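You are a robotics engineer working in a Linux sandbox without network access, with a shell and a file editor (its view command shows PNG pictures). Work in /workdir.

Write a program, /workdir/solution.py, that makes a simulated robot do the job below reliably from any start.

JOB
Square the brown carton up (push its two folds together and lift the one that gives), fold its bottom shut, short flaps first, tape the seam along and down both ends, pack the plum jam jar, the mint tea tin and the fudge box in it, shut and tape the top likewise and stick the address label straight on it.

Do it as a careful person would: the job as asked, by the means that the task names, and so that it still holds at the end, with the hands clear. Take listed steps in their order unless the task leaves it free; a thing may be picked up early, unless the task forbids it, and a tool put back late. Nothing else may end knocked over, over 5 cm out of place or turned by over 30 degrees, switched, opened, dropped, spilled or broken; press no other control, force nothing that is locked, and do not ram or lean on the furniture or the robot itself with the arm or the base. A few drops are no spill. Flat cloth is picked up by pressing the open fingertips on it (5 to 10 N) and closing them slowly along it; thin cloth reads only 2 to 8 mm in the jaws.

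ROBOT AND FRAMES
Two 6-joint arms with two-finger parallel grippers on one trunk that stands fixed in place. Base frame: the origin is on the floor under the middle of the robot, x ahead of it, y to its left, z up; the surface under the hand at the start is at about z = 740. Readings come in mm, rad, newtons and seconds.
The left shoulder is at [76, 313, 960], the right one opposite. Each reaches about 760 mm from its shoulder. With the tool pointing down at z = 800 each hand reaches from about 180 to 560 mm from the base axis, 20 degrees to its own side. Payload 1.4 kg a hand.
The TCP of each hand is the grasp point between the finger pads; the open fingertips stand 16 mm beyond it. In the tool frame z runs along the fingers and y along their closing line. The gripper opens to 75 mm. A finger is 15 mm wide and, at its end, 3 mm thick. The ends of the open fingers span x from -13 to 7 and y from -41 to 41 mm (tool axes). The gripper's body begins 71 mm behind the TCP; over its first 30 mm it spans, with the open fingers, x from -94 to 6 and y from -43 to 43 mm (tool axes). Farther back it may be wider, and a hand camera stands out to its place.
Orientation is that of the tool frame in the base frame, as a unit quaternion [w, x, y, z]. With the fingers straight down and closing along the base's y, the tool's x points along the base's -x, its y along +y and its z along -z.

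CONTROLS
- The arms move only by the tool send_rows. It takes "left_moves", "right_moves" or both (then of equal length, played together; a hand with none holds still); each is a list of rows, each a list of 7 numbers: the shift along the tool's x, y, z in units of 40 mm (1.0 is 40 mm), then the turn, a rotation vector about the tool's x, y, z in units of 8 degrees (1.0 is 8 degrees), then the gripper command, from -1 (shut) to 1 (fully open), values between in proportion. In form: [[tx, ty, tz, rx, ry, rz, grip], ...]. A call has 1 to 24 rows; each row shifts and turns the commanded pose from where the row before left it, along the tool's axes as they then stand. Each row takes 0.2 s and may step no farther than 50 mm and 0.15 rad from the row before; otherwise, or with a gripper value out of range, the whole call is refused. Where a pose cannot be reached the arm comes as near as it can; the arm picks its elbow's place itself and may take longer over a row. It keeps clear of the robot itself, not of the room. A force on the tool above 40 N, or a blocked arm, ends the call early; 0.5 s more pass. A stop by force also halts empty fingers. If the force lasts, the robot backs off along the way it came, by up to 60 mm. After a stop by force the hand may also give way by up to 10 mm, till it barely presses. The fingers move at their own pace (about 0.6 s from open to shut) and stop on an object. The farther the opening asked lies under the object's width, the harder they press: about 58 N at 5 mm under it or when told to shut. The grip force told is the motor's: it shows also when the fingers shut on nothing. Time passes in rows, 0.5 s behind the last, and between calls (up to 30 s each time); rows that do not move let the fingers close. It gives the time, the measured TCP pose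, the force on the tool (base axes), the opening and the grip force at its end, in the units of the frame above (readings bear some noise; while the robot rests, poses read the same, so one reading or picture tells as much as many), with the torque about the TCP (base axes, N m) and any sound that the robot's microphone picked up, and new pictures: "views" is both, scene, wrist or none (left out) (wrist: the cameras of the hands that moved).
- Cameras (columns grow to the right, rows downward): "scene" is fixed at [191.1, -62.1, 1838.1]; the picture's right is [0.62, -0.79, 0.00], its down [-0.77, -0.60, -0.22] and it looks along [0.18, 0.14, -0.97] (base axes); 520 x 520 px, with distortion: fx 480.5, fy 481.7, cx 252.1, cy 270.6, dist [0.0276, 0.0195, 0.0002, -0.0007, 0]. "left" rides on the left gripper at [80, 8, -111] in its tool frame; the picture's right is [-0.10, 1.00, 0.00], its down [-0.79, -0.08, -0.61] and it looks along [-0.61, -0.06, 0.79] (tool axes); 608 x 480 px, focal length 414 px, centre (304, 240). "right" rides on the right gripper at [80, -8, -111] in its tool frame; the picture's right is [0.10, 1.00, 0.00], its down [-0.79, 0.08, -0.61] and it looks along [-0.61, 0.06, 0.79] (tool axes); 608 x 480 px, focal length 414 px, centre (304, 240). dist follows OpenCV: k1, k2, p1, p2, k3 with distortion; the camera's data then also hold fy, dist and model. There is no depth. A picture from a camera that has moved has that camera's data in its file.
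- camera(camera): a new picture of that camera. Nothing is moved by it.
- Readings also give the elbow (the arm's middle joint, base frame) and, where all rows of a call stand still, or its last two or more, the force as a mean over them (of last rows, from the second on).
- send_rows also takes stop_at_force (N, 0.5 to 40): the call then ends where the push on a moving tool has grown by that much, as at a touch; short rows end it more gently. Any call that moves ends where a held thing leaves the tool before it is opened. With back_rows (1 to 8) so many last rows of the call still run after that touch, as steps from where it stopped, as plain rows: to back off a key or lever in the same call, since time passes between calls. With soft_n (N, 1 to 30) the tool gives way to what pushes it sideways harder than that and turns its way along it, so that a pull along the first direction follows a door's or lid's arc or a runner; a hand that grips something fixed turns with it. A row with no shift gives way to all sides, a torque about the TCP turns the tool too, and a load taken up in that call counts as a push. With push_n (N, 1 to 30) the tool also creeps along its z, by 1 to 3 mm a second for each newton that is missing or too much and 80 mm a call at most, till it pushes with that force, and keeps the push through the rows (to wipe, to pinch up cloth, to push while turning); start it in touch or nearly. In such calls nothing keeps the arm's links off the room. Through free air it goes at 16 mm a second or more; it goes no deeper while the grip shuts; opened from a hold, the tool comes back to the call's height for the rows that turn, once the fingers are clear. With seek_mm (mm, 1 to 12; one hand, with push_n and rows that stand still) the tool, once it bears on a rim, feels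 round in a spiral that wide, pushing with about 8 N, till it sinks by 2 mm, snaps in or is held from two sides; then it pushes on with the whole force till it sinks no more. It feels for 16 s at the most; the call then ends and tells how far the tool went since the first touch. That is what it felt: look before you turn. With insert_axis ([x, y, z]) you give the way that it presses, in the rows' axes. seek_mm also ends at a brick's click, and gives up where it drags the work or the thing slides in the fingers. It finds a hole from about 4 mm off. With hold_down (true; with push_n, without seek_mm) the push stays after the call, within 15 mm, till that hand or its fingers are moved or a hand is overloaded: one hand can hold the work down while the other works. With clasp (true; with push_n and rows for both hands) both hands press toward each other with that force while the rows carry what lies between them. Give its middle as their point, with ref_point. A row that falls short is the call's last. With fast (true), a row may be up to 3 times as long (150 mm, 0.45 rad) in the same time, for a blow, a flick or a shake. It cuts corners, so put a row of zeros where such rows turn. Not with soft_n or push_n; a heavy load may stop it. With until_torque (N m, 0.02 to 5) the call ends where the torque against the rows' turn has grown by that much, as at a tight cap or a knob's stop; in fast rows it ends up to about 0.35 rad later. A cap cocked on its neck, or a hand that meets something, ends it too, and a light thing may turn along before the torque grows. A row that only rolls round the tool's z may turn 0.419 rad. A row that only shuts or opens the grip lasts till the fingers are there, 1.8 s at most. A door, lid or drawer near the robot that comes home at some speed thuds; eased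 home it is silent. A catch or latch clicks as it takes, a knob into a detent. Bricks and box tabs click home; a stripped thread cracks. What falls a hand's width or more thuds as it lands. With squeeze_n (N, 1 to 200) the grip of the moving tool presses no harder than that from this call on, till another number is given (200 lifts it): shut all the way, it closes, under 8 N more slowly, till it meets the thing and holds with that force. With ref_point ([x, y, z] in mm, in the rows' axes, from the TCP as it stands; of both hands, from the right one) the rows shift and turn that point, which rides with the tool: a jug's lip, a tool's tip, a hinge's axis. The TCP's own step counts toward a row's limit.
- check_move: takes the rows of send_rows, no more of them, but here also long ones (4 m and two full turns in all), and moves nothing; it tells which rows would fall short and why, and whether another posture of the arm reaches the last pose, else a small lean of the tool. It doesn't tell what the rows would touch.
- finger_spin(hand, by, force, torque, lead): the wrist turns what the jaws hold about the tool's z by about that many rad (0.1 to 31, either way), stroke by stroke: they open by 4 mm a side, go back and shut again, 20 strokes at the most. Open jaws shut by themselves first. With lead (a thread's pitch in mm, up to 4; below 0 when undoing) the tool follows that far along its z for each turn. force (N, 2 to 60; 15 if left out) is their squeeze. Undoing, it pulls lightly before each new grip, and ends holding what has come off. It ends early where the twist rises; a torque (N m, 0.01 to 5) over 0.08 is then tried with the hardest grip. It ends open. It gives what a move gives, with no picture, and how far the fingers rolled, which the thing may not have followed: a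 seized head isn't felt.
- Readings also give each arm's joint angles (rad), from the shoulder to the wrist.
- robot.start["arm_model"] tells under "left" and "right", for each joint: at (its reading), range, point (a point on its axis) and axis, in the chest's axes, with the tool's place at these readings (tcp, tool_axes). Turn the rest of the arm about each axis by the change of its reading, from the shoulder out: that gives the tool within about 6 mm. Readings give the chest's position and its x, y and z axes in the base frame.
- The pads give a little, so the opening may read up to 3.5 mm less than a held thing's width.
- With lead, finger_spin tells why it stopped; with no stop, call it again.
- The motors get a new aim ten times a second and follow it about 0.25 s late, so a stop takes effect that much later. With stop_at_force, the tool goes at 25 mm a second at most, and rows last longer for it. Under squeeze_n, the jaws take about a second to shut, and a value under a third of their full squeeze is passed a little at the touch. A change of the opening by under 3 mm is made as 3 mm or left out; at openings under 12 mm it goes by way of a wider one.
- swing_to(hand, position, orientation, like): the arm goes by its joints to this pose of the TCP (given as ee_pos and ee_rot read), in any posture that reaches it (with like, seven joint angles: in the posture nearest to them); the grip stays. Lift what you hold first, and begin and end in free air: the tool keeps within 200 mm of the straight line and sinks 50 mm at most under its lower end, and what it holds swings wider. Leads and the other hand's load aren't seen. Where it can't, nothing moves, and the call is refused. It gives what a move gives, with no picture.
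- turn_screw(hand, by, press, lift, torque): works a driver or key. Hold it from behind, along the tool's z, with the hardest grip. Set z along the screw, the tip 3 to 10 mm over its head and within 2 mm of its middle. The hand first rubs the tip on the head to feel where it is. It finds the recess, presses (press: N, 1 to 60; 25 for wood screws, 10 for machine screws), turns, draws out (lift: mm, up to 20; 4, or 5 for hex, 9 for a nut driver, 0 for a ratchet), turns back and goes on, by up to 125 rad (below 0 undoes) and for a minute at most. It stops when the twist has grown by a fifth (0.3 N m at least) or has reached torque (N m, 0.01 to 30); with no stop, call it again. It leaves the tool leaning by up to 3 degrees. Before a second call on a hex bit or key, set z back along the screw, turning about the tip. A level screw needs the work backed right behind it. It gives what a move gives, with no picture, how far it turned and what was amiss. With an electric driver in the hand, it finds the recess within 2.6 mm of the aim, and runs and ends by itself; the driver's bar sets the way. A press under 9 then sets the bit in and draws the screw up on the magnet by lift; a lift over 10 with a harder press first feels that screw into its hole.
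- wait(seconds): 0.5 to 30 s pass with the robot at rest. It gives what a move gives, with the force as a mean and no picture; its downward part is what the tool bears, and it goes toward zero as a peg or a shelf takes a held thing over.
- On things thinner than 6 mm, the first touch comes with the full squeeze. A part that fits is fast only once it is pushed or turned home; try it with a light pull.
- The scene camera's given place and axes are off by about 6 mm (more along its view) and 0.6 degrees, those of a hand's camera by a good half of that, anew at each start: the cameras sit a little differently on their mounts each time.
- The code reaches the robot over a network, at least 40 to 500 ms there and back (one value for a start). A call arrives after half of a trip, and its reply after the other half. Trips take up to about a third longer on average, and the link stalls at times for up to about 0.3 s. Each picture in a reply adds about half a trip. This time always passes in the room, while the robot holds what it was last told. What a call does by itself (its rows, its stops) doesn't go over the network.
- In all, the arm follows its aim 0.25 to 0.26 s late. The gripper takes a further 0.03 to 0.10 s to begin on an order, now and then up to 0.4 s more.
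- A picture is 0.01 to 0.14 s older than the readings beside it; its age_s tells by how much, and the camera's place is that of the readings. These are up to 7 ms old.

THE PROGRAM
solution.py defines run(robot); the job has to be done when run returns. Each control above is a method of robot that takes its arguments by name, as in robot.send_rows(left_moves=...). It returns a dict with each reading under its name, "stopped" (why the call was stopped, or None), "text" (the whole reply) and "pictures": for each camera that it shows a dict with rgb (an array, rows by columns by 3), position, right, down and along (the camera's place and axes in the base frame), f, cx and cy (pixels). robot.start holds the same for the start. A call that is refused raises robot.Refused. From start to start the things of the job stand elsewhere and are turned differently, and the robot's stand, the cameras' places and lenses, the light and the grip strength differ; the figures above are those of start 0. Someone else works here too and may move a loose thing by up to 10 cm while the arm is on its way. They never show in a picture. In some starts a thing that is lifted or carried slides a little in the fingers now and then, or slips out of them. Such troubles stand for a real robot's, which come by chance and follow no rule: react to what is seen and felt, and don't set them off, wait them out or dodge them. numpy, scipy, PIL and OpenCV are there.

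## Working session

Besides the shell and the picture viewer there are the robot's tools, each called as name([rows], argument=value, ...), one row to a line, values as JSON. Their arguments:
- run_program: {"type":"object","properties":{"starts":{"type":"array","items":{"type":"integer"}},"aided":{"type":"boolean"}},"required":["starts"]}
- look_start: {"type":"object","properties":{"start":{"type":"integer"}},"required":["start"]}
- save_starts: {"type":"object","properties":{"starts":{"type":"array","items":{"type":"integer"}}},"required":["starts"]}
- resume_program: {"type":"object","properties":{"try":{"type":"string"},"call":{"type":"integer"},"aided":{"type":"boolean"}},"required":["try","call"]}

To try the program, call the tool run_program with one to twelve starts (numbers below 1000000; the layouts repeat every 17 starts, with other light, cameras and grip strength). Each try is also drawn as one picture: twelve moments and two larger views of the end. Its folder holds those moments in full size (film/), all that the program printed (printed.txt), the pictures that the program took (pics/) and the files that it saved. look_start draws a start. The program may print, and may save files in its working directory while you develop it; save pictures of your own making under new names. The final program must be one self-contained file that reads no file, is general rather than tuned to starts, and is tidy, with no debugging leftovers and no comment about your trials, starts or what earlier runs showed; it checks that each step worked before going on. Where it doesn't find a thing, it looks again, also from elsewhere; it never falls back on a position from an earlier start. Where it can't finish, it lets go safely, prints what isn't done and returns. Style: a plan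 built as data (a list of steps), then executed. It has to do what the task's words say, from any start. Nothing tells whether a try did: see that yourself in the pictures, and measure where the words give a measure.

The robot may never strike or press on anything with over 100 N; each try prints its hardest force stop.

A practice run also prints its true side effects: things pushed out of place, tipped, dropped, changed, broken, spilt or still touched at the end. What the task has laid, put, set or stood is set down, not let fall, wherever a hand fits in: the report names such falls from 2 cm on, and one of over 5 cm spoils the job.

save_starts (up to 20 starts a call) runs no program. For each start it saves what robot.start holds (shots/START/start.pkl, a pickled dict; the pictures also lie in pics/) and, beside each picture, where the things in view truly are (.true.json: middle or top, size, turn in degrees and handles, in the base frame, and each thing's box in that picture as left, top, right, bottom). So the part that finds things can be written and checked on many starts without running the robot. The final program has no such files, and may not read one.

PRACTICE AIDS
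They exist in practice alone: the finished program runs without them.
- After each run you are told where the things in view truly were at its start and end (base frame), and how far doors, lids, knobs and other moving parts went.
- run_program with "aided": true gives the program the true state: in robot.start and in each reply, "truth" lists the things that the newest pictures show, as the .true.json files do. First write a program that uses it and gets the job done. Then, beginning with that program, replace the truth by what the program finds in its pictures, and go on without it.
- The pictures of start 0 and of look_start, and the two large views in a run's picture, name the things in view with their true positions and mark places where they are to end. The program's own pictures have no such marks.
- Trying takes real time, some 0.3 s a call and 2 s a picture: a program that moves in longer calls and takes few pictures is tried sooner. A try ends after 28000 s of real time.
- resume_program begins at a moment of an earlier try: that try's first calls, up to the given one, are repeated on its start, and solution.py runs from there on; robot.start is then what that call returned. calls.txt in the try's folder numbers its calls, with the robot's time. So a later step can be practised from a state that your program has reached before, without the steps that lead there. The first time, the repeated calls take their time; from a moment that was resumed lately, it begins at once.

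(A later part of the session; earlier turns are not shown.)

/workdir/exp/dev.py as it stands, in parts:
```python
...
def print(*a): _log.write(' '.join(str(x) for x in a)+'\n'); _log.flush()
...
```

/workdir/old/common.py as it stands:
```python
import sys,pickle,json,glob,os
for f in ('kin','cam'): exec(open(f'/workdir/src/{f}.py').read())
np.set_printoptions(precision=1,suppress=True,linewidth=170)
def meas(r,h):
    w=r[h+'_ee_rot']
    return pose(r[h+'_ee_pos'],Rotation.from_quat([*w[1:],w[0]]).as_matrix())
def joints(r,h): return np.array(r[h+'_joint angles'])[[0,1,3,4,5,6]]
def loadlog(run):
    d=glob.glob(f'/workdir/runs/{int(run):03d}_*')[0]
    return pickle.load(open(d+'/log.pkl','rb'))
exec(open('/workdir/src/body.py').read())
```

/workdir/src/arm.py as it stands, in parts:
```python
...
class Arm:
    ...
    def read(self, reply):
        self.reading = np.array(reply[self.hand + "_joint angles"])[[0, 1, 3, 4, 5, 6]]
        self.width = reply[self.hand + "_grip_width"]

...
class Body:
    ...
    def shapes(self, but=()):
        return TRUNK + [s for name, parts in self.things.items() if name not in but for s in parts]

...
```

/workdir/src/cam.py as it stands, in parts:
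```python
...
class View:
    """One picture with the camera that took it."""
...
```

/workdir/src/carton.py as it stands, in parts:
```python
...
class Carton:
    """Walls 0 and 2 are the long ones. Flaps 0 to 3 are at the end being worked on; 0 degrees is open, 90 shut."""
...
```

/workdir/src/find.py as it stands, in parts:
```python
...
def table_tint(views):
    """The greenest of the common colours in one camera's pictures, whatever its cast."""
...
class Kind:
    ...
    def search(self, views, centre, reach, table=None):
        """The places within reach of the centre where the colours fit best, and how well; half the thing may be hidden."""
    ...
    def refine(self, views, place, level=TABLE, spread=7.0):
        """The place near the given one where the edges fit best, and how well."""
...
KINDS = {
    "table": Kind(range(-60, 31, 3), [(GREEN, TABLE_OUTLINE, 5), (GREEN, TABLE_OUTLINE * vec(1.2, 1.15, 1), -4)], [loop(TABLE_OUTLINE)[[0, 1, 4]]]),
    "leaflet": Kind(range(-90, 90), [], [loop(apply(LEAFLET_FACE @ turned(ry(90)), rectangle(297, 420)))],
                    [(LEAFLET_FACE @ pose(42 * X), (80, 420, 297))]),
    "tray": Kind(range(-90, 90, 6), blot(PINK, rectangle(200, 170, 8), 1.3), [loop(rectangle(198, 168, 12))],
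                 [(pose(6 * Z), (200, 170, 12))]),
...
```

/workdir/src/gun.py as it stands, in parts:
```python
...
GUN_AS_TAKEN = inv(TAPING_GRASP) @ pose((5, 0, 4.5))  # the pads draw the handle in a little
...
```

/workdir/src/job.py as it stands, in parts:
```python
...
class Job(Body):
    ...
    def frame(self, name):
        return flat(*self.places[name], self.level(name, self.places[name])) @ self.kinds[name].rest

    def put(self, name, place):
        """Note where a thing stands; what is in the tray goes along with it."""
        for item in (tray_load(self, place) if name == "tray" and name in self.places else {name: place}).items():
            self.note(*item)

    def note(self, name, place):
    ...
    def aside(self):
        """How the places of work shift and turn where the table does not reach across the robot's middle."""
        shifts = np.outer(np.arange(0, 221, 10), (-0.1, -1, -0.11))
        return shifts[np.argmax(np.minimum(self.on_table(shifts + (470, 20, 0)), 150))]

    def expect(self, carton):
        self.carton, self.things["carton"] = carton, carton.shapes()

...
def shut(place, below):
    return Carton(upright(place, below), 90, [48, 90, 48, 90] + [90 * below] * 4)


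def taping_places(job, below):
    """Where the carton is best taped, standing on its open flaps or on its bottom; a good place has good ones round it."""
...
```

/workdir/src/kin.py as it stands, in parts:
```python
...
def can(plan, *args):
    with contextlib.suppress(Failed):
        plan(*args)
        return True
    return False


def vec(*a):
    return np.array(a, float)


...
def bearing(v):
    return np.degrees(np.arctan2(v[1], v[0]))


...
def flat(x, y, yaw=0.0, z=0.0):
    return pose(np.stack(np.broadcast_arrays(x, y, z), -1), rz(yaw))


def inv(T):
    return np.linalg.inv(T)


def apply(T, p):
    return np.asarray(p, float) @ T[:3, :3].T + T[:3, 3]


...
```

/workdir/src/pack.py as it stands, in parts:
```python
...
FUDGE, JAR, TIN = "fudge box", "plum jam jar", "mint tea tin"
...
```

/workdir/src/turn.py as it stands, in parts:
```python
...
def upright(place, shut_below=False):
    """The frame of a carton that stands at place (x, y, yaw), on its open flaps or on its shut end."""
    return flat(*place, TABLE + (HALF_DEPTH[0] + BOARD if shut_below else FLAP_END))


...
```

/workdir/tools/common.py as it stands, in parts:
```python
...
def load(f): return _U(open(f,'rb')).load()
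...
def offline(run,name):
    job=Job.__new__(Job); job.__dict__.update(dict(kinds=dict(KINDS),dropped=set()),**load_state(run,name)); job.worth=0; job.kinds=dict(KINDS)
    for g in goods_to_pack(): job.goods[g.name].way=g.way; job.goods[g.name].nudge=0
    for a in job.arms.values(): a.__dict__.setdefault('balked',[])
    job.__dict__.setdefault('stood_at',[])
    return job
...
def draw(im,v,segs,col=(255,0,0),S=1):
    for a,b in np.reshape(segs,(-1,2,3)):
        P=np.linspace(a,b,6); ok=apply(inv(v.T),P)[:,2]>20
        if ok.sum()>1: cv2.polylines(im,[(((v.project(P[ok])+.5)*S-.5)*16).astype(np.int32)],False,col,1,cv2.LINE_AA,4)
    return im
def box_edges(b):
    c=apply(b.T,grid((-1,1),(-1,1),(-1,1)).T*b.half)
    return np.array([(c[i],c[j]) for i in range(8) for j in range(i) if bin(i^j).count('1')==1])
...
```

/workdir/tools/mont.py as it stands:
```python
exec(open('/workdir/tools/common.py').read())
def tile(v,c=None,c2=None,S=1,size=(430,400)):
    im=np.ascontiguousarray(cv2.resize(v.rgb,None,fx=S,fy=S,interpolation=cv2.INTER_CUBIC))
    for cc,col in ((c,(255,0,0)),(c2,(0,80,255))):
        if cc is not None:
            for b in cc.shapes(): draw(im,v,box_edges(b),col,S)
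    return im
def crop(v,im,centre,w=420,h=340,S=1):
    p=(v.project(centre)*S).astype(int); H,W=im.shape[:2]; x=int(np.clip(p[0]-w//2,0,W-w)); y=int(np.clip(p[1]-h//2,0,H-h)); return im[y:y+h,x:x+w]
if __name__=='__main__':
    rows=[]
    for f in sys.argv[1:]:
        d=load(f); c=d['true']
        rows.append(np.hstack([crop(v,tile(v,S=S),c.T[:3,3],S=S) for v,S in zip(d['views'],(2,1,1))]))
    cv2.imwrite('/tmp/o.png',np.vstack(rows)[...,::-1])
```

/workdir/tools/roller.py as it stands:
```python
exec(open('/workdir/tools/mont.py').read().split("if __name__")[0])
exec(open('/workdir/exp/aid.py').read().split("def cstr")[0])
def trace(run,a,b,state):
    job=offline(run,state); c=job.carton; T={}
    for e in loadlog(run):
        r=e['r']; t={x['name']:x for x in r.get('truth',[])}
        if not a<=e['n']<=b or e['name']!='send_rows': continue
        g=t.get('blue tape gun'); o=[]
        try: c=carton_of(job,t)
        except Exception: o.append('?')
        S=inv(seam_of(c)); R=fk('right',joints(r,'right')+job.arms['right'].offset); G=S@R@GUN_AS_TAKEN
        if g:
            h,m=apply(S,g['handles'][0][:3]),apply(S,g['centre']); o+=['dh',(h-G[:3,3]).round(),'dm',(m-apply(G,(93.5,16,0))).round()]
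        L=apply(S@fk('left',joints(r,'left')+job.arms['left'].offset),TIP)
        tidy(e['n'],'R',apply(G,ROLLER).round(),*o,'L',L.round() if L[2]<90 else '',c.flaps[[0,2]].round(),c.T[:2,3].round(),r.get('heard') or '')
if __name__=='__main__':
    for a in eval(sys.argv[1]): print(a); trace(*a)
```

```bash
cd /workdir && cat src/pack.py
```

```text
# ---------------------------------------------------------------- packing

FUDGE, JAR, TIN = "fudge box", "plum jam jar", "mint tea tin"
FLOOR = TABLE + 8
# Ways down into the carton: the height over the floor, how far ahead of the spot, and how far tipped back.
# The hand barely fits, and its camera has to pass the near flap's edge with room to spare.
LENGTHWISE_IN = np.array([(205, 36, 13), (125, 38, 13), (69, 42, 21), (39, 42, 26), (21, 22, 11), (0, 0, 0)])
INTO_CORNER = np.array([(205, -12, 0), (150, -12, 0), (100, -8, 0), (55, 0, 0), (25, 0, 0), (0, 0, 0)])


class Goods:
    """A thing to pack; its frame is in the middle of its foot. Its spot leaves the near flap room to swing in."""

    def __init__(self, name, size, squeeze, weight, spot, way, grips):
        self.name, self.size, self.squeeze, self.weight = name, vec(*size), squeeze, weight
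        self.spot, self.way, self.round = vec(*spot), way, size[0] == size[1]
        self.grasps = [pose((along, 0, size[2] - depth), down(0, lean)) @ pose(-TOE) for lean, along, depth in grips]
        self.opening, self.taken_at, self.grasp, self.packed, self.nudge = size[1] + 19, None, None, False, 0.0

    def in_place(self, carton):
        return carton.T @ pose((*self.spot, FLOOR - carton.T[2, 3]))

    def shape(self, T):
        return (Cylinder if self.round else Box)(T @ pose(self.size[2] / 2 * Z), self.size)

    def balls(self):
        x, y, height = self.size / 2 - 8
        rim = circle(y, 0, 8) if self.round else grid(np.linspace(-x, x, 4), (-y, y), (0,)).T
        return np.c_[np.vstack([rim, rim + (2 * height + 8) * Z]), np.full(2 * len(rim), 8)]


def goods_to_pack():
    slanting = [(lean, 0, 24) for lean in range(45, 61, 5)]
    return [Goods(FUDGE, (100, 45, 40), 22, 1.6, (0, 0), LENGTHWISE_IN, ((15, 20, 28), (20, 28, 28), (24, 34, 28))),
            Goods(JAR, (54, 54, 68), 35, 2.4, (81, 44), INTO_CORNER, slanting),
            Goods(TIN, (51, 51, 70), 22, 1.2, (82, -40), INTO_CORNER, slanting)]


def picking(grasps):
    """Hand poses before a grasp, at it and with the thing lifted."""
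    return np.stack([shifted(grasps @ pose(-25 * Z), 35 * Z), grasps, shifted(grasps, 40 * Z)], -3)


def plan_pick(job, hand, goods, F, grasp):
    heading, = grid(range(0, 360, 10) if goods.round else (0, 180))
    paths = picking(F @ turned(rz(heading)) @ grasp)
    return job.best(hand, paths, goods.opening, want=20, but=("arm", goods.name), touching=("table", "tray"))


def plan_put_in(job, hand, goods, carton, grasp):
    """The hand's way down into the carton, leaning away from the wall that the spot is next to."""
    heights, ahead, tipped = goods.way.T
    aside = np.sign(goods.spot[1])
    yaw, tilt, shift, pitch = grid(range(0, 17, 4), range(4, 15, 2), (0,), (-5, 0, 5)) if aside else grid((0,), (0,), range(-4, 7, 2), range(-6, 7, 3))
    spots = np.c_[goods.spot[0] + ahead, goods.spot[1] * np.interp(heights, (55, 150), (1, 0.85)), heights + FLOOR - carton.T[2, 3]]
    spots = spots + np.c_[shift, 0 * shift, np.hypot(goods.size[0] * sin(pitch), goods.size[1] * sin(tilt)) / 2][:, None]
    paths = carton.T @ pose(spots, (rz(aside * yaw) @ rx(aside * tilt) @ ry(pitch))[:, None] @ ry(-tipped)) @ grasp
    inside = [Box(b.T, 2 * b.half - (0, 4, 0)) for b in carton.shapes()] + [g.shape(g.in_place(carton)) for g in job.goods.values() if g.packed]
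    return job.best(hand, paths, goods.size[1] + 7, tilt / 20 + yaw / 80 + abs(shift) / 20 + abs(pitch) / 12, want=9,
                    but=("arm", "carton", goods.name), avoid=[inside] * len(heights), load=NOTHING)


def plan_packing(job, goods, F):
    """A hand and a grasp with which the goods can be picked up from F and go into the carton."""
    def plan(hand, grasp):
        plan_pick(job, hand, goods, F, grasp)
        plan_put_in(job, hand, goods, job.carton, grasp)
        return hand, grasp

    return job.best_of(plan, itertools.product(HANDS, goods.grasps))


def plan_moving(job, hand, goods, F, goal):
    """The way to move the goods over the table with whatever grasp the hand can make; they roll into line as it shuts."""
    if clearance(placed(goal, goods.balls()), job.shapes(("table", goods.name))) < 12:
        raise Cramped(f"no room for the {goods.name}")
    job.need_table(*apply(goal, rectangle(*goods.size[:2])))
    headings = range(0, 360, 30 if goods.round else 180)
    lean, heading, flip, roll, twist, along = grid(range(-50, 61, 10), headings, headings,
                                                   *[(0,)] * 3 if goods.round else (range(-12, 13, 6), (-14, 0, 14), range(-24, 25, 12)))
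    at = turned(rz(heading)) @ pose(np.outer(along, X) + (goods.size[2] - 22) * Z)
    hold = turned(down(0, lean)) @ pose(-TOE)
    paths = np.hstack([picking(F @ at @ turned(rz(twist) @ rx(roll)) @ hold), picking(goal @ turned(rz(flip)) @ at @ hold)[:, ::-1]])
    return job.best(hand, paths, goods.opening, abs(lean) / 100 + abs(roll) / 16 + abs(twist) / 28 + abs(along) / 60, want=20,
                    but=("arm", goods.name), touching=("table", "tray"))


def pick_up(job, hand, goods, plan):
    arm = job.arms[hand]
    job.park(OTHER[hand])
    path = approach(job, hand, goods.name, goods.opening, plan)
    job.ease(**{hand: path[1]})
    job.grasp(hand, goods.size[1] - 10, goods.size[1] + 9, goods.name, path[0], goods.squeeze)
    F = job.frame(goods.name)
    heading = bearing(inv(F) @ path[1, :, 1]) - 90
    F = F @ turned(rz(heading if goods.round else 180 * round(heading / 180)))
    goods.taken_at, goods.grasp = F, inv(F) @ path[1]
    arm.load, arm.weight = placed(inv(goods.grasp), goods.balls()), (goods.weight, apply(inv(goods.grasp), goods.size[2] / 2 * Z))
    job.move(step=12, hold=1, **{hand: path[2]})
    return path


def plan_setting_ready(job, goods):
    """A hand, and a place on the table to which it can move the goods and from which they can be packed."""
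    def plan(hand, place):
        plan_moving(job, hand, goods, job.frame(goods.name), flat(*place, TABLE))
        plan_packing(job, goods, flat(*place, TABLE))
        return hand, place

    options = []
    for hand in HANDS:
        spots = grid(range(300, 561, 25), -SIDE[hand] * np.arange(100, 451, 25), (0,) if goods.round else range(-60, 61, 20)).T
        frames = flat(*spots.T, TABLE)
        free = clearance(placed(frames, goods.balls()), job.shapes(("table", goods.name)), 100.0)
        ease = np.minimum(margin(ik(hand, frames @ goods.grasps[0])), 0.4) + free / 150
        best = [k for k in np.argsort(-ease) if job.on_table(spots[[k]]) > 65][:60]
        if any(can(plan_moving, job, hand, goods, job.frame(goods.name), F) for F in frames[best[::12]]):
            options += [(hand, spot) for spot in spots[best]]
    return job.best_of(plan, options, 4)


def set_down(job, hand, goods, path, place):
    job.travel(hand, path[0])
    job.ease(**{hand: shifted(path[1], 8 * Z)})
    job.move(step=6, hold=1, **{hand: shifted(path[1], -3 * Z)})
    job.put(goods.name, place)
    job.release(hand, goods.opening, path[2])


def set_back(job, hand, goods):
    set_down(job, hand, goods, picking(goods.taken_at @ goods.grasp)[::-1], job.places[goods.name])


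def set_ready(job, goods):
    """Set the goods down where they can be taken as the carton needs it."""
    hand, place = plan_setting_ready(job, goods)
    path = pick_up(job, hand, goods, lambda: plan_moving(job, hand, goods, job.frame(goods.name), flat(*place, TABLE)))
    job.kinds[goods.name] = KINDS[goods.name]
    set_down(job, hand, goods, path[3:], place)


def put_in(job, hand, goods):
    arm = job.arms[hand]
    job.travel(hand, plan_put_in(job, hand, goods, job.carton, goods.grasp)[0])
    see_goods_in_hand(job, hand, goods)
    path = plan_put_in(job, hand, goods, job.carton, goods.grasp)
    job.ease(**{hand: path[1]})
    home = shifted(path[-1], 0.22 * (path[-1] - path[-2])[:3, 3])
    for k, (T, slack) in enumerate(zip([*path[2:-1], home], (10, 10, 10, 20))):
        job.move(step=8, hold=1, **{hand: shifted(T, goods.nudge * job.carton.T[:3, :2] @ np.sign(goods.spot))})
        if arm.pose[2, 3] - T[2, 3] > slack:
            job.move(step=12, **{hand: path[k + 1::-1]})
            goods.nudge = (goods.nudge + 4) % 12  # the next try hugs the corner more, or less again
            raise Failed(f"the {goods.name} met something on its way into the carton")
    goods.packed = True
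    job.release(hand, goods.size[1] + 7, *path[-2::-1])


def plan_taking(job, goods):
    """The goods go in at once or by way of the table, if need be after the other goods have been set aside."""
    with job.imagining():
        if not can(plan_packing, job, goods, job.frame(goods.name)):
            job.things = {name: shapes for name, shapes in job.things.items() if name not in job.goods}
            plan_setting_ready(job, goods)


def take_goods(job, goods):
    find(job, goods.name)
    if not can(plan_packing, job, goods, job.frame(goods.name)):
        plan_taking(job, goods)
        for other in job.goods.values():
            if other is not goods and not other.packed and not can(plan_setting_ready, job, goods):
                set_ready(job, other)
        set_ready(job, goods)
        find(job, goods.name)
    hand, grasp = plan_packing(job, goods, job.frame(goods.name))
    pick_up(job, hand, goods, lambda: plan_pick(job, hand, goods, job.frame(goods.name), grasp))


def pack(job, name):
    goods, hand = job.goods[name], job.holder(name)
    if hand and not can(plan_put_in, job, hand, goods, job.carton, goods.grasp):
        set_back(job, hand, goods)
    if not job.holder(name):
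        take_goods(job, goods)
    put_in(job, job.holder(name), goods)
```

```bash
cd /workdir && cat > tools/r453.py <<'E'
exec(open('/workdir/tools/common.py').read())
from PIL import Image
def state453(pic='957',goods=False):
    job=offline('121_436','2'); job.tray_home=None
    e=dict(centre=(87,-529),yaw=-142); feeder=vec(*apply(flat(*e['centre'],e['yaw']+90),-57*X)[:2],e['yaw']+90)
    M=flat(*feeder)@inv(flat(*job.places['feeder']))
    for n in ('table','leaflet','feeder','gun'):
        F=M@flat(*job.places[n]); job.note(n,vec(*F[:2,3],bearing(F[:,0])))
    f=f'/workdir/runs/122_start453/pics/{pic}_scene'; j=json.load(open(f+'.json')); j['rgb']=np.array(Image.open(f+'.png').convert('RGB')); v=View(j); v.tint=table_tint([v])
    job.v=v
    return job
if __name__=='__main__':
    job=state453(); v=job.v
    print({k:p.round() for k,p in job.places.items()}, job.aside())
    print(KINDS['tray'].search([v],(600,-250),200)[:1])
    im=cv2.resize(v.rgb,None,fx=2,fy=2)
    place=KINDS['tray'].refine([v],KINDS['tray'].search([v],(600,-250),200)[0][0]); print(place)
    job.note('tray',place[0])
    for n in ('table','leaflet','tray','feeder'): draw(im,v,apply(job.frame(n),KINDS[n].edges),S=2)
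    for b in Carton(upright((473,-88,-42),True),90,[45,88,45,88]+[90]*4).shapes(): draw(im,v,box_edges(b),(0,0,255),S=2)
    cv2.imwrite('/tmp/o.png',im[:760,:,::-1])
E
python3 tools/r453.py
```

```text
{'table': array([ 321., -445.,  -46.]), 'leaflet': array([ 388., -601.,  -52.]), 'tray': array([ 593., -115.,  -82.]), 'feeder': array([  52., -484.,  -52.]), 'gun': array([-168., -519.,  -46.]), 'carton': array([ 257., -186.,  -20.]), 'fudge box': array([ 637., -108.,  -80.]), 'plum jam jar': array([ 561., -174.,   -0.]), 'mint tea tin': array([548., -70.,   0.])} [ -12.  -120.   -13.2]
[(array([ 640., -298.,  -36.]), np.float32(0.48659182))]
(array([ 637.8, -297.2,  -37.5]), np.float64(0.5692530587977919))
```

View /tmp/o.png

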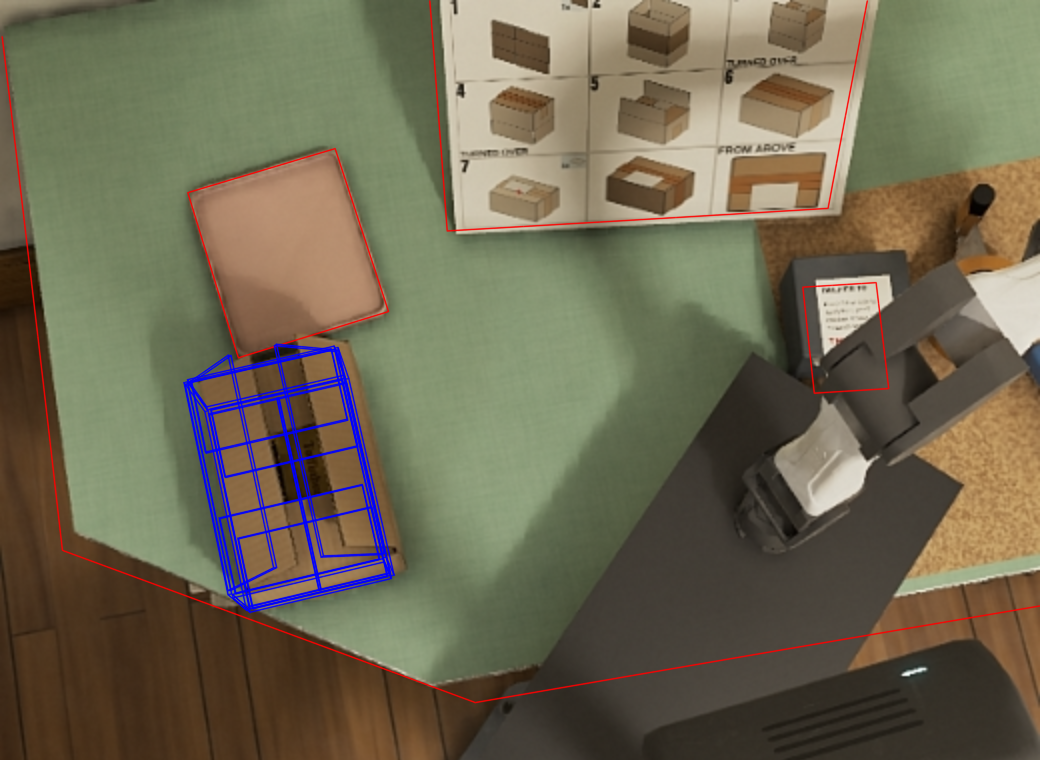

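```bash
cd /workdir && cat > /tmp/a.py <<'E'
exec(open('/workdir/tools/r453.py').read().split("if __name__")[0])
job=state453(); job.taping_places={}; job.gun_in_hand=GUN_AS_TAKEN
job.put('tray',vec(632,-289,-37.5)); print({k:p.round() for k,p in job.places.items()})
job.expect(shut((473,-88,-42),True))
t=time.time(); P=taping_places(job,True); print(P.round(),time.time()-t)
for n in (FUDGE,JAR,TIN): job.things.pop(n,None); job.goods[n].packed=True
c=Carton(upright((473,-88,-42),True),88.6,[53,87,37,88]+[90]*4)
print('here',why(job,plan_taping,c),why(job,plan_gun_run,c),why(job,plan_hold_shut,c),why(job,plan_steadying,c))
for yaw in (-48,-42,-36,-30,-24):
    print('yaw',yaw,'x:',*range(410,501,15))
    for y in (-70,-90,-110,-130,-150):
        print(y,*[why(job,plan_taping,shut((x,y,yaw),True))+(' ' if can(need_footing,job,shut((x,y,yaw),True)) else '*') for x in range(410,501,15)])
E
time OMP_NUM_THREADS=1 python3 /tmp/a.py
```

```text
{'table': array([ 321., -445.,  -46.]), 'leaflet': array([ 388., -601.,  -52.]), 'tray': array([ 632., -289.,  -37.]), 'feeder': array([  52., -484.,  -52.]), 'gun': array([-168., -519.,  -46.]), 'carton': array([ 257., -186.,  -20.]), 'fudge box': array([ 659., -253.,  -35.]), 'plum jam jar': array([ 651., -353.,   45.]), 'mint tea tin': array([ 568., -289.,   45.])}
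[[ 458. -100.  -33.]
 [ 473. -100.  -33.]
 [ 458. -100.  -39.]
 [ 503.  -75.  -27.]
 [ 518.  -75.  -27.]
 [ 488. -100.  -33.]
 [ 473. -100.  -39.]
 [ 503.  -75.  -33.]
 [ 533.  -75.  -27.]
 [ 518.  -75.  -33.]
 [ 533.  -75.  -33.]
 [ 488. -100.  -39.]
 [ 533. -100.  -27.]] 20.48018169403076
here  ste  0.0 -1.0  ste
yaw -48 x: 410 425 440 455 470 485 500
-70  ste*  ste*  ste   ste   ste   ste   ste 
-90  ste   ste   ste   ste   ste   ste   ste 
-110  ste   ste   ste   ste   ste   ste   ste 
-130 -5.5   ste   ste   ste   ste   ste   ste 
-150 -5.1  -4.9   ste   ste   ste   ste   ste 
yaw -42 x: 410 425 440 455 470 485 500
-70 -4.6* -4.6* -4.7   ste   ste   ste   ste 
-90 -4.4  -4.3  -3.9   ste   ste   ste   ste 
-110 -4.3  -4.0  -3.7  -3.5  -4.2   ste   ste 
-130 -4.3  -4.1  -3.5  -4.0  -4.4   ste   ste 
-150 -4.8  -4.4  -4.1  -4.2  -4.5   ste   ste 
yaw -36 x: 410 425 440 455 470 485 500
-70 -3.5* -3.4* -2.7  -2.5  -3.0  -3.4  -3.7 
-90 -3.5  -3.5  -2.9  -2.3  -2.7  -3.4  -3.7 
-110 -3.7  -3.8  -3.1  -2.8  -3.2  -3.5  -4.0 
-130 -4.7  -4.4  -3.7  -3.3  -3.8  -3.9  -4.7 
-150 -5.3  -5.1  -4.7  -4.4  -4.4  -4.9  -5.2 
yaw -30 x: 410 425 440 455 470 485 500
-70 -3.1* -3.0  -2.6  -2.1  -2.3  -2.7  -2.9 
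-90 -3.9  -3.6  -3.1  -2.4  -2.6  -3.0  -3.2 
-110 -4.6  -4.3  -3.8  -3.1  -3.4  -3.6  -3.9 
-130 -5.1  -5.2  -4.6  -3.9  -4.2  -4.3  -5.0 
-150  gun   gun   gun   gun   gun   gun  -6.1 
yaw -24 x: 410 425 440 455 470 485 500
-70 -3.9  -3.5  -3.0  -2.4  -2.6  -2.8  -3.2 
-90 -4.7  -4.2  -3.8  -3.2  -3.2  -3.7  -3.7 
-110  gun   gun   gun   gun   gun   gun  -4.5 
-130  gun   gun   gun   gun   gun   gun   gun 
-150  gun   gun   gun   gun   gun   gun   gun 
real	2m18.118s
user	2m0.916s
sys	0m13.804s
```

```bash
cd /workdir && cat src/arm.py
```

```text
# ---------------------------------------------------------------- moving the arms

FRICTION_LAG = np.radians([0.25, 0.55, 0.54, 0.45, 0.42, 0.32])
ROWS_PER_CALL = 24
CAMERA_PLACE = vec(80, 0, -111)
SIGHT_ANGLE = 21.0
PARKED = vec(-0.52, -0.6, 2.0, 1.15, 0.87, -1.5)


class Arm:
    """One arm. Its aim and pose are true ones; its command is in terms of the motors' readings."""

    def __init__(self, hand, reply):
        self.hand = hand
        self.offset = np.zeros(6)
        self.mount = np.eye(4)
        self.trim = np.zeros(6)
        self.opening, self.balked = OPEN, []
        self.unload()
        self.read(reply)
        self.halt()

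    def unload(self):
        self.holds, self.load, self.weight = None, NOTHING, (0.0, np.zeros(3))

    def read(self, reply):
        self.reading = np.array(reply[self.hand + "_joint angles"])[[0, 1, 3, 4, 5, 6]]
        self.width = reply[self.hand + "_grip_width"]

    def halt(self):
        """After a stop the command is about where the arm stands."""
        self.command, self.aim, self.unsure = fk(self.hand, self.reading), self.pose, True
        self.heading = np.zeros(6)

    def recalibrate(self, offset, mount, shift):
        aim, command = ik(self.hand, self.aim) - self.offset, ik(self.hand, self.command)
        self.offset, self.mount, BASE_SHIFT[self.hand] = offset, mount, shift
        self.aim, self.command = fk(self.hand, aim + offset), fk(self.hand, command)

    @property
    def q(self):
        return self.reading + self.offset

    @property
    def pose(self):
        return fk(self.hand, self.q)

    @property
    def tip(self):
        return apply(self.pose, TIP)

    def balls(self):
        return body(self.hand, self.q, self.width, self.load)

    def effort(self, point=TIP):
        """The force that the arm exerts at a point of the tool, from how far it trails its aim."""
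        arms = np.array([torques(self.hand, self.q, f, apply(self.pose, point)) for f in np.eye(3)]).T
        weight = 1 / (STIFFNESS * FRICTION_LAG)
        lag = ik(self.hand, self.aim) - self.q
        return np.linalg.lstsq(arms * weight[:, None], lag * STIFFNESS * weight, rcond=None)[0]

    def weigh(self):
        weight, middle = self.weight
        self.weight = weight + np.clip(self.effort(middle)[2], -weight / 2, weight / 2), middle

    def learn(self, share):
        """In free air, take a share of what the joints fall short into the coming commands."""
        short = ik(self.hand, self.aim) - self.q
        if np.abs(short).max() < 0.06:
            self.trim = np.clip(self.trim + share * short, -0.06, 0.06)

    def rows(self, aims, openings):
        """The rows that lead through the aims, leaning against the joints' friction."""
        rows, self.trail = [], []
        for T, self.opening in zip(aims, openings):
            q = ik(self.hand, T)
            self.heading = np.clip(self.heading + (q - ik(self.hand, self.aim)) / 0.0015, -1, 1)
            sag = torques(self.hand, q, self.weight[0] * Z, apply(T, self.weight[1])) / STIFFNESS
            order = q - self.offset + self.heading * FRICTION_LAG + self.trim + sag
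            command = fk(self.hand, np.clip(order, LOW + 0.01, HIGH - 0.01))
            command = blend(self.command, command, 1 / max(*(gap(self.command, command) / vec(49, 8.5)), 1))
            D = inv(self.command) @ command
            rows.append([*(D[:3, 3] / 40).tolist(), *(rotvec(D[:3, :3]) / 8).tolist(), 2 * self.opening / OPEN - 1])
            self.command, self.aim = command, T
            self.trail.append((command, T))
        return rows

    def fall_short(self, row):
        """A row that is out of reach is the last one played."""
        (self.command, self.aim), self.unsure = self.trail[row - 1], True
        self.balked.append(self.q)

    def shyness(self, q):
        """The added margin round postures where the robot would not go on, for fear of meeting itself."""
        return sum(8.0 * (np.abs(q - balked).max(-1) < 0.35) for balked in self.balked)


class Body:
    """Both arms, the cameras, and what is known to stand in the way."""

    def __init__(self, robot):
        self.robot = robot
        self.arms = {h: Arm(h, robot.start) for h in HANDS}
        self.things = {"table": [TABLETOP]}
        self.rng = np.random.default_rng(0)
        self.worth, self.moves, self.sounds = 0.0, 0, []
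        self.tints, self.scene_error = {}, np.eye(4)

    def call(self, name, **args):
        reply = getattr(self.robot, name)(**args)
        self.moves += name != "camera"
        self.sounds += re.findall(r"\w+", reply.get("heard") or "")
        if "left_joint angles" in reply:
            for arm in self.arms.values():
                arm.read(reply)
        return reply

    def shapes(self, but=()):
        return TRUNK + [s for name, parts in self.things.items() if name not in but for s in parts]

    def move(self, step=25.0, turn=6.0, hold=0, opening=None, ramp=False, squeeze=None, **paths):
        """Lead one hand or both straight through their poses; with ramp the opening changes in step with them."""
        paths = {h: np.reshape(p, (-1, 4, 4)) for h, p in paths.items()}
        aims = {h: [self.arms[h].aim] for h in paths}
        for k in range(len(next(iter(paths.values())))):
            n = int(max(np.max(gap(aims[h][-1], paths[h][k]) / vec(step, turn)) for h in paths) - 1e-3) + 1
            for h in paths:
                aims[h] += [blend(aims[h][-1], paths[h][k], i / n) for i in range(1, n + 1)]
        openings = {}
        for h in paths:
            shares = np.minimum(np.arange(1, len(aims[h]) + hold) / (len(aims[h]) - 1 if ramp else 1), 1)
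            openings[h] = self.arms[h].opening + shares * (0 if opening is None else opening - self.arms[h].opening)
            aims[h] = aims[h][1:] + aims[h][-1:] * hold
            if margin(ik(h, np.array(aims[h]))).min() < -0.1:
                raise Failed(f"the {h} arm cannot reach")
        extra = {"squeeze_n": squeeze} if squeeze else {}
        done = 0
        while done < len(aims[h]):
            rows = {h + "_moves": self.arms[h].rows(aims[h][done:done + ROWS_PER_CALL], openings[h][done:].tolist()) for h in paths}
            reply, played = self.call("send_rows", **rows, **extra), ROWS_PER_CALL
            short = re.search(r"out of reach.*row (\d+)", reply["text"])
            if short and not reply["stopped"]:
                for h in paths:
                    self.arms[h].fall_short(int(short[1]))
                if any(np.max(gap(self.arms[h].aim, aims[h][-1])) > 1 for h in paths):
                    raise Astray("the arm fell short of its way")
            if reply["stopped"]:
                for h in paths:
                    self.arms[h].halt()
                slipped = re.search(r"row (\d+).*left the tool", reply["stopped"])
                if not slipped:
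                    raise Failed(reply["stopped"])
                for arm in (self.arms[h] for h in paths if self.arms[h].holds):
                    what = arm.holds
                    self.lose(arm)
                    raise Failed(f"the {what} slipped out of the fingers")
                played = int(slipped[1])
            done += played

    def grasp(self, hand, narrowest, widest, what, away, squeeze=200):
        """Shut the hand on a thing of a known width; having missed it, open and go away."""
        arm, opening = self.arms[hand], self.arms[hand].opening
        if not (can(self.grip, hand, 0, squeeze) and narrowest < arm.width < widest):
            self.release(hand, opening, away)
            raise Failed(f"the fingers missed the {what}")
        arm.holds = what
        self.things.pop(what, None)

    def holder(self, what):
        return next((hand for hand in HANDS if self.arms[hand].holds == what), None)

    def grip(self, hand, opening, squeeze=200):
        arm, before = self.arms[hand], np.inf
        self.move(opening=opening, squeeze=squeeze, hold=1, **{hand: arm.aim})
        while squeeze < 200 and arm.width < before - 1:
            before = arm.width
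            self.call("wait", seconds=0.5)
        return arm.width

    def release(self, hand, opening, *away):
        """Open the hand and withdraw it. Opening under load shifts the command, so it is set anew afterwards."""
        arm = self.arms[hand]
        arm.unload()
        self.move(hold=1, **{hand: arm.aim})
        self.grip(hand, opening)
        self.move(step=20, **{hand: away})
        self.swing(hand, ik(hand, arm.aim))

    def ease(self, **goals):
        """In free air, go in stages, each of which makes up for what the one before fell short."""
        starts = {h: self.arms[h].aim for h in goals}
        for share in (0.45, 0.75, 1):
            self.move(step=10, hold=1, **{h: blend(starts[h], T, share) for h, T in goals.items()})
            for h in goals:
                self.arms[h].learn(0.7)

    def swing(self, hand, q):
        """Go by the joints, which also makes the command exactly known."""
        arm = self.arms[hand]
        order = np.clip(q - arm.offset, LOW + 0.05, HIGH - 0.05)
        T = fk(hand, order)
        self.call("swing_to", hand=hand, position=(T[:3, 3] - BASE_SHIFT[hand]).tolist(),
                  like=np.insert(order, 2, 0).tolist(),
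                  orientation=np.roll(Rotation.from_matrix(T[:3, :3]).as_quat(), 1).tolist())
        arm.command, arm.aim, arm.unsure = T, fk(hand, order + arm.offset), False

    def room(self, hand, q, opening, but=(), touching=(), holding=(), load=None, other=None, near=(), avoid=()):
        """The clearance of postures from the things, the other arm and the shapes to avoid.

        The fingers may be holding some things, and their tips touching some things and the shapes in near.
        """
        balls = body(hand, q, opening, self.arms[hand].load if load is None else load)
        shapes = [*self.shapes((*but, *touching, *holding)), *avoid]
        arms = [] if "arm" in but else [Balls(bulky(self.arms[OTHER[hand]].balls() if other is None else other))]
        lean = balls[..., N_TIP:, :].copy()
        lean[..., :N_FINGER - N_TIP, 3] -= 9
        return np.min([clearance(balls, shapes), self.own_room(hand, q, opening),
                       clearance(bulky(balls), arms, 80) - self.arms[hand].shyness(q),
                       clearance(lean, [*near, *(s for n in touching for s in self.things[n])]),
                       clearance(balls[..., N_FINGER:, :], [s for n in holding for s in self.things[n]])], 0)

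    def own_room(self, hand, q, opening):
        """The robot keeps off its chest by its own readings, and with a margin."""
        arm = self.arms[hand]
        return clearance(body(hand, q - arm.offset, opening) - np.r_[BASE_SHIFT[hand], 0], [CHEST], 90) - 10 - arm.shyness(q)

    def travel(self, hand, T, opening=None, but=()):
        """Go to a pose by a free way, and by another from wherever the arm has strayed to."""
        for _ in range(2):
            with contextlib.suppress(Astray):
                return self.follow(hand, T, opening, but)
        return self.follow(hand, T, opening, but)

    def follow(self, hand, T, opening, but):
        """Go slowly where the way is narrow; the fingers move once they are clear."""
        def room(q):
            return np.min([self.room(hand, q, w, but) for w in {arm.width, arm.width if opening is None else opening}], 0)

        arm = self.arms[hand]
        path = find_path(ik(hand, arm.aim), ik(hand, T), lambda q: room(q) - 18, self.rng)
        q = np.vstack([between(a, b, 0.015)[1:] for a, b in zip(path, path[1:])])
        poses, rooms, kept = fk(hand, q), room(q), [0]
        for k in range(1, len(q) - 1):
            if np.max(gap(poses[kept[-1]], poses[k + 1]) / vec(6, 1)) > np.clip(rooms[k] / 5, 2.5, 6.5):
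                kept.append(k)
        cramped = 0 if opening in (None, arm.opening) else np.argmax(rooms[kept] > 15)
        if cramped:
            self.move(step=42, turn=7, **{hand: poses[kept[1:cramped + 1]]})
        self.move(step=42, turn=7, hold=1, opening=opening, **{hand: [*poses[kept[cramped + 1:]], T]})
        if np.abs(arm.q - ik(hand, T)).max() > 0.15:
            arm.halt()
            raise Astray("the arm has strayed from its way")
        if not arm.unsure:
            arm.learn(0.6)
        elif self.room(hand, arm.q, arm.width) > 15:
            self.swing(hand, ik(hand, T))

    def look(self, camera):
        """A picture of a hand's camera or of the scene's, placed where the camera truly is."""
        view = View(self.call("camera", camera=camera)["pictures"][camera])
        view.tint = self.tints.get(camera)
        if camera in HANDS:
            arm = self.arms[camera]
            view.hand, view.reading = camera, arm.reading
            view.held = inv(shifted(fk(camera, arm.reading), -BASE_SHIFT[camera])) @ view.T
            view.T = arm.pose @ view.held @ arm.mount
            view.mask_jaws(arm.width)
        else:
            view.T = self.scene_error @ view.T
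        view.mask_box(CHEST)
        for hand in set(HANDS) - {camera}:
            view.mask_balls(body(hand, self.arms[hand].q, self.arms[hand].width))
        return view

    def choose(self, hand, paths, opening, cost=0.0, want=15.0, also=(), avoid=(), others=(), push=None, **how):
        """Of the paths (options by poses) the one that the arm does with most to spare, and its worth.

        The worth is 0 less the cost where there is plenty of reach and room, and under -5 where either is lacking.
        For each pose, also may list shapes that only the fingertips are to touch, avoid those that nothing is to,
        and others where the other arm is then.
        The aims that make the hand push with a force have to keep off the robot itself, too.
        """
        q = ik(hand, paths)
        reach = margin(q - self.arms[hand].offset).min(-1)
        hope = np.minimum(reach, 0.3) / 0.3 - 1 - cost - 10 * (reach < 0.09)
        order, best = np.argsort(-hope), (None, -5.01)
        for part in np.array_split(order, len(order) // 250 + 1):
            worth = hope[part]
            for k in np.argsort(np.arange(q.shape[1])[::-1] % 3, kind="stable"):
                part, worth = part[worth > best[1]], worth[worth > best[1]]
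                if len(part):
                    then = {name: values[k] for name, values in dict(near=also, avoid=avoid, other=others).items() if values}
                    room = self.room(hand, q[part, k], opening, **how, **then)
                    worth = np.minimum(worth, hope[part] + 2 * np.minimum(room, want) / want - 2 - 5 * (room < 0))
            if len(part) and push is not None:
                aims = ik(hand, loaded(hand, paths[part], push))
                worth -= 6 * ((self.own_room(hand, aims, opening) < 0) | (margin(aims) < 0)).any(1)
            if len(part):
                best = max(best, (part[worth.argmax()], worth.max()), key=lambda option: option[1])
        return best

    def best(self, hand, paths, *args, **how):
        k, worth = self.choose(hand, paths, *args, **how) if len(paths) else (None, -9)
        if worth < -5:
            raise Cramped(f"no room or reach for the {hand} hand")
        self.worth += worth
        return paths[k]

    def best_of(self, plan, options, enough=None):
        """Of the plans that can be made for the options (or of the first so many), the one with most to spare."""
        before, rated = self.worth, []
        for option in options:
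            self.worth = before
            with contextlib.suppress(Failed):
                made = plan(*option)
                rated.append((self.worth, made))
            if len(rated) == enough:
                break
        if not rated:
            raise Cramped("no room or reach for the hands")
        self.worth, made = max(rated, key=lambda option: option[0])
        return made

    def best_place(self, places, plan, enough=12):
        return self.best_of(lambda *place: (plan(vec(*place)), vec(*place)), places, enough)[1]

    def feel_down(self, **poses):
        """Set the fingertips down from above their poses; gives the poses at the height where they landed."""
        self.ease(**{h: shifted(T, 8 * Z) for h, T in poses.items()})
        self.move(step=4, hold=1, **{h: [T, loaded(h, shifted(T, -2 * Z), -2.5 * Z, TOE)] for h, T in poses.items()})
        return {h: shifted(T, Z * (apply(self.arms[h].pose, TOE) - apply(T, TOE))) for h, T in poses.items()}

    def look_at(self, hand, target, distance, yaw=None, dip=55.0, roll=0.0, but=()):
        """A picture of the target from about that far, looking along yaw and down by dip."""
        opening = self.arms[hand].opening if self.arms[hand].holds else OPEN
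        if yaw is None:
            yaw = bearing(target - arm_base(hand))
        far, turn, tilt, twist = grid((0.85, 1, 1.2), range(-60, 61, 15), range(-24, 25, 12), range(-60, 61, 30))
        R = down(yaw + turn, 90 - dip - tilt, roll + twist) @ ry(SIGHT_ANGLE)
        sight = down(yaw + turn, 90 - dip - tilt)[:, :, 2]
        eye = target - sight * (distance * far)[:, None]
        poses = pose(eye - R @ CAMERA_PLACE, R)
        line = np.linspace(eye, target, 8, axis=1)[:, :-1]
        hidden = clearance(np.insert(line, 3, 50, -1), [Balls(self.arms[OTHER[hand]].balls())]) < 0
        cost = np.abs(turn) / 90 + np.abs(tilt) / 50 + np.abs(twist) / 100 + 2 * np.abs(far - 1) + 2 * hidden
        T, = self.best(hand, poses[:, None], opening, cost, want=35, but=but)
        self.travel(hand, T, opening, but)
        return self.look(hand)

    def park(self, hand):
        """Take a hand out of the way, to where its camera still sees the work."""
        if np.abs(self.arms[hand].q - PARKED).max() > 0.06 or self.arms[hand].opening:
            self.travel(hand, fk(hand, PARKED), 0)

    def reach(self, poses, opening):
        """Bring both hands to their poses, first the one whose way is free."""
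        openings = opening if isinstance(opening, dict) else dict.fromkeys(poses, opening)
        try:
            for hand, T in poses.items():
                self.travel(hand, T, openings[hand])
        except Blocked:
            self.park(list(poses)[-1])
            for hand, T in poses.items():
                self.travel(hand, T, openings[hand])

    def need_room(self, boxes, spare, weight=1.0):
        points = np.vstack([apply(b.T, LATTICE * b.half) for b in boxes])
        room = clearance(np.c_[points, np.zeros(len(points))], self.shapes(("table", "carton")))
        if room < spare:
            raise Cramped("no room for the carton")
        self.worth += weight * (min(room, 40) / 40 - 1)

    def on_table(self, points):
        """How far inside the table's edge the points lie."""
        return np.array([cv2.pointPolygonTest(self.table, (p[0], p[1]), True) for p in points])

    def need_table(self, *points):
        if self.on_table(points).min() < 12:
            raise Cramped("too near the table's edge")
```

```bash
cd /workdir && cat exp/aid.py | head -120; cat exp/all.py; grep -c clamp runs/121_start436/trace.txt; grep -n clamp runs/121_start436/trace.txt | head -8; ls runs/121_start436/data | head -8; grep -n "def carton_of" -A14 tools/roller.py
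```

```text
# ---- truth stand-ins and data collection
DRY_=lambda: globals().get('DRY')
def all_truth(job):
    t={x['name']:x for x in job.robot.start.get('truth',[])}
    for e in job.robot.log:
        for x in e['r'].get('truth',[]): t[x['name']]=x
    return t
def recent_truth(job,n):
    return {x['name']:x for e in job.robot.log[-n:] for x in e['r'].get('truth',[])}
def true_carton(t,old=None):
    W=['front','right','back','left']; fl=np.zeros(8) if old is None else old[1].copy(); sh=2.0 if old is None else old[0]; A=[];B=[]
    for n,e in t.items():
        w=n.split()[2:]
        if not n.startswith('brown carton') or 'now' not in e: continue
        if w[1]=='wall': sh=180-e['now'] if w[0]=='back' else e['now']
        else: fl[W.index(w[0])+4*(w[1]=='top')]=e['now']
    S=Carton(np.eye(4),sh,fl).shapes()
    for n,e in t.items():
        w=n.split()[2:]
        if not n.startswith('brown carton') or w==['inside']: continue
        k=0 if not w else W.index(w[0])+{'wall':0,'bottom':4,'top':8}[w[1]]
        A.append(S[k].T[:3,3]); B.append(e['centre'])
        if 'axis' in e and k>3: A.append(Carton(np.eye(4),sh,fl).frames()[k,:3,3]); B.append(e['pivot'])
    A,B=np.array(A),np.array(B,float); R=Rotation.align_vectors(B-B.mean(0),A-A.mean(0))[0].as_matrix()
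    return pose(B.mean(0)-R@A.mean(0),R),sh,fl
def carton_of(job,t):
    T,sh,fl=true_carton(t,getattr(job,'_tc',None)); job._tc=(sh,fl)
    V=[Carton(T,sh,fl),Carton(T@turned(rx(180)),180-sh,fl[[6,5,4,7,2,1,0,3]])]
    V+=[Carton(c.T@turned(rz(180)),c.shear,c.flaps[[2,3,0,1,6,7,4,5]]) for c in V]
    return min(V,key=lambda c:gap(c.T,job.carton.T)[1])
def cstr(c): return ' '.join(f"at {c.T[:3,3].round()} x{(c.T[:3,0]*100).round()} z{(c.T[:3,2]*100).round()} sh{c.shear:.0f} fl{c.flaps.astype(int)}".replace('.','').split())
def peek(job,cams=('scene',),say=True):
    t={}
    for c in cams: t.update(truth(job,c))
    c=carton_of(job,t)
    if say: print('  ',job.robot.n,cstr(c))
    return c
def keep(job,kind,**d):
    os.makedirs('data',exist_ok=True)
    with open(f'data/{job.robot.n:04d}_{kind}.pkl','wb') as f: _P(f).dump(dict(d,step=getattr(job,'_what',''),things=job.things,places=dict(job.places),poses={h:a.pose for h,a in job.arms.items()}))
def true_places(t):
    P={n:vec(*t[n]['centre'][:2],t[n]['yaw']) for n in (FUDGE,JAR,TIN) if n in t}
    if 'gift tray' in t: P['tray']=vec(*t['gift tray']['centre'][:2],t['gift tray']['yaw'])
    if 'address label' in t: e=t['address label']; P['feeder']=vec(*apply(flat(*e['centre'][:2],e['yaw']+90),-57*X)[:2],e['yaw']+90)
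    if 'blue tape gun' in t: e=t['blue tape gun']; P['gun']=vec(*e['handles'][0][:2],e['yaw'])
    return P
def miss(job,name):
    p=true_places(all_truth(job)).get(name)
    if p is None or name not in job.places: return ''
    e=job.places[name]-p; e[2]=wrap(e[2],180)*(name not in(JAR,TIN)); return e
def _logged(f):
    def g(job,*a,**k):
        r=f(job,*a,**k); name=[x for x in a if isinstance(x,str) and x in KINDS][0]
        if f.__name__=='locate' and len(a[1])<5: keep(job,'locate',views=a[1],name=name,truth=all_truth(job),ok=r,centre=a[2])
        e=miss(job,name)
        if not r or len(e) and abs(e).max()>4: print('    ',job.robot.n,f.__name__,name,r,job.places.get(name),'err',e)
        return r
    return g
locate,see_near=_logged(locate),_logged(see_near)
_look=Body.look
def look(job,camera):
    v=_look(job,camera); job.robot.views=job.robot.__dict__.get('views',[])[-4:]+[v]; return v
Body.look=look
_see_carton,_see_gun,_see_goods,_shows=see_carton,see_gun_in_hand,see_goods_in_hand,tape_shows
def see_carton(job):
    if job.seen is job.carton and job.seen_at==job.moves: return
    e,n0,before=job.carton,job.robot.n,job.seen
    try: _see_carton(job)
    except Failed: keep(job,'lost',views=job.robot.views,expected=e,seen=before,truth=recent_truth(job,job.robot.n-n0)); raise
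    t=recent_truth(job,job.robot.n-n0); c=job.carton; o=''; true=None
    try:
        true=carton_of(job,t); d=(c.T[:3,3]-true.T[:3,3]); o=' | err %.0f %.0f° sh%.0f fl%s'%(norm(d),gap(c.T,true.T)[1],c.shear-true.shear,(c.flaps-true.flaps)[:4].astype(int))
        if norm(d)<3.5 and gap(c.T,true.T)[1]<2 and abs(c.shear-true.shear)<4 and abs(c.flaps-true.flaps)[:4].max()<6: o=''
    except Exception: pass
    keep(job,'carton',views=job.views,expected=e,seen=before,found=c,true=true,truth=t,holds=job.arms['right'].holds)
    print('    ',job.robot.n,' '.join(f"{c.T[:3,3].round()} y{wrap(bearing(c.T[:,1])-90,180):.0f} sh{c.shear:.0f} {c.flaps[:4].astype(int)}{o}".replace('.','').split()))
    for n,g in job.goods.items():
        if g.packed and n in t and n in job._what: print('      ',n,apply(inv(c.T),t[n]['centre']),'tilt',t[n].get('tilt'))
def tape_shows(job):
    r=_shows(job)
    if not r: print('     tape does not show')
    return r
def see_gun_in_hand(job):
    T=job.arms['right'].pose; n0=job.robot.n; _see_gun(job); G=T@job.gun_in_hand; t=recent_truth(job,job.robot.n-n0).get('blue tape gun')
    keep(job,'gunheld',views=job.robot.views[-3:],G=G,T=T,truth=t,carton=job.carton)
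    if t:
        h,c=apply(inv(G),t['handles'][0][:3]),apply(inv(G),t['centre'])-(93.5,16,0); print('     gun',apply(inv(GUN_AS_TAKEN)@job.gun_in_hand,ROLLER)-ROLLER,'err',c+(c-h)*1.4)
def see_goods_in_hand(job,hand,goods):
    T=job.arms[hand].pose; n0=job.robot.n; F0=T@inv(goods.grasp); _see_goods(job,hand,goods); F=T@inv(goods.grasp); t=recent_truth(job,job.robot.n-n0).get(goods.name)
    keep(job,'goodsheld',views=job.robot.views[-2:],name=goods.name,F=F0,found=F,T=T,truth=t,carton=job.carton); m=goods.size[2]/2*Z
    if t: print('     held',apply(inv(F0)@F,m)-m,'err',apply(inv(F),t['centre'])-m,'tilt',t.get('tilt'),round(np.degrees(np.arccos(F[2,2]))),'w',job.arms[hand].width)
_feel=Body.feel_down
def feel_down(job,**p):
    r=_feel(job,**p); print('     felt',*[round(apply(T,TOE)[2]-TABLE,1) for T in r.values()]); return r
Body.feel_down=feel_down
_peel=lay_label
def lay_label(job):
    print('     hold',job.label_hold); _peel(job)
_works=works
def works(job,step):
    n=([k for k,p in enumerate(PLAN) if p is step]+[-1])[0]
    if step.look and step.look.__name__=='see_carton': step=step._replace(look=see_carton)
    job._what=step.what; n0=job.robot.n; print(f'-- {n} {step.what}')
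    ok=_works(job,step)
    if ok and n>=0:
        job._next=n+1
        if n==1: keep(job,'survey',points=job.points,truth=all_truth(job))
        if job.robot.n>n0: mark(job,str(n+1))
    return ok
def main(job):
    job.sounds=[]
    try: carry_out(job,PLAN[getattr(job,'_next',0):globals().get('LAST',99)]); print('DONE')
    except Failed as e: print('GAVE UP',e); leave_off(job); print('LEFT OFF',job.left[0].what,e)
JOB=Job

32
286:383 clamp_and_carry:1640 t1013 l [476.4 5.2 839.5] F[ 0.6 -1.8 1. ] w0 r [ 361.8 -172.5 838.9] F[ 0.5 -0.5 0.8] w50
287:384 clamp_and_carry:1640 t1014 l [473.9 -5.6 844.1] F[ 0.3 -0.6 -1. ] w0 r [ 373.3 -167.2 840.7] F[0.1 0.1 0.3] w50
288:385 clamp_and_carry:1640 t1015 l [469.6 -12.2 841.5] F[ 0. -0. 0.] w0 r [ 379.2 -161. 842.9] F[-0.8 -0.1 -1.3] w50
289:386 clamp_and_carry:1644 t1018 l [461.7 -20.3 841.5] F[-3.3 -4.6 -0.4] w0 r [ 380.4 -154.6 843.9] F[ 2.6 4.3 -0.1] w50
290:387 clamp_and_carry:1645 t1024 l [467.9 -1.1 859.7] F[-2.3 -4.9 -0.5] w0 r [ 418.1 -148.5 870.8] F[2.3 5.8 0.7] w50
291:388 clamp_and_carry:1645 t1025 l [469. -1.1 857.7] F[-2.2 -5.1 -2.3] w0 r [ 424.6 -149.7 864.5] F[ 1.5 5.7 -1.2] w50
292:389 clamp_and_carry:1646 t1028 l [469.3 37.2 841.7] F[-0.3 0.8 0.6] w0 r [ 417.8 -185.3 859.7] F[2.8 0.4 2.8] w50
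300:402 clamp_and_carry:1640 t1067 l [448.2 31.8 852.1] F[ 0.5 -1.6 0.1] w0 r [ 409.7 -175.4 843.9] F[ 0.7 1.1 -1.2] w50
0061_carton.pkl
0061_survey.pkl
0067_locate.pkl
0088_locate.pkl
0103_carton.pkl
0129_carton.pkl
0154_carton.pkl
0179_carton.pkl
```

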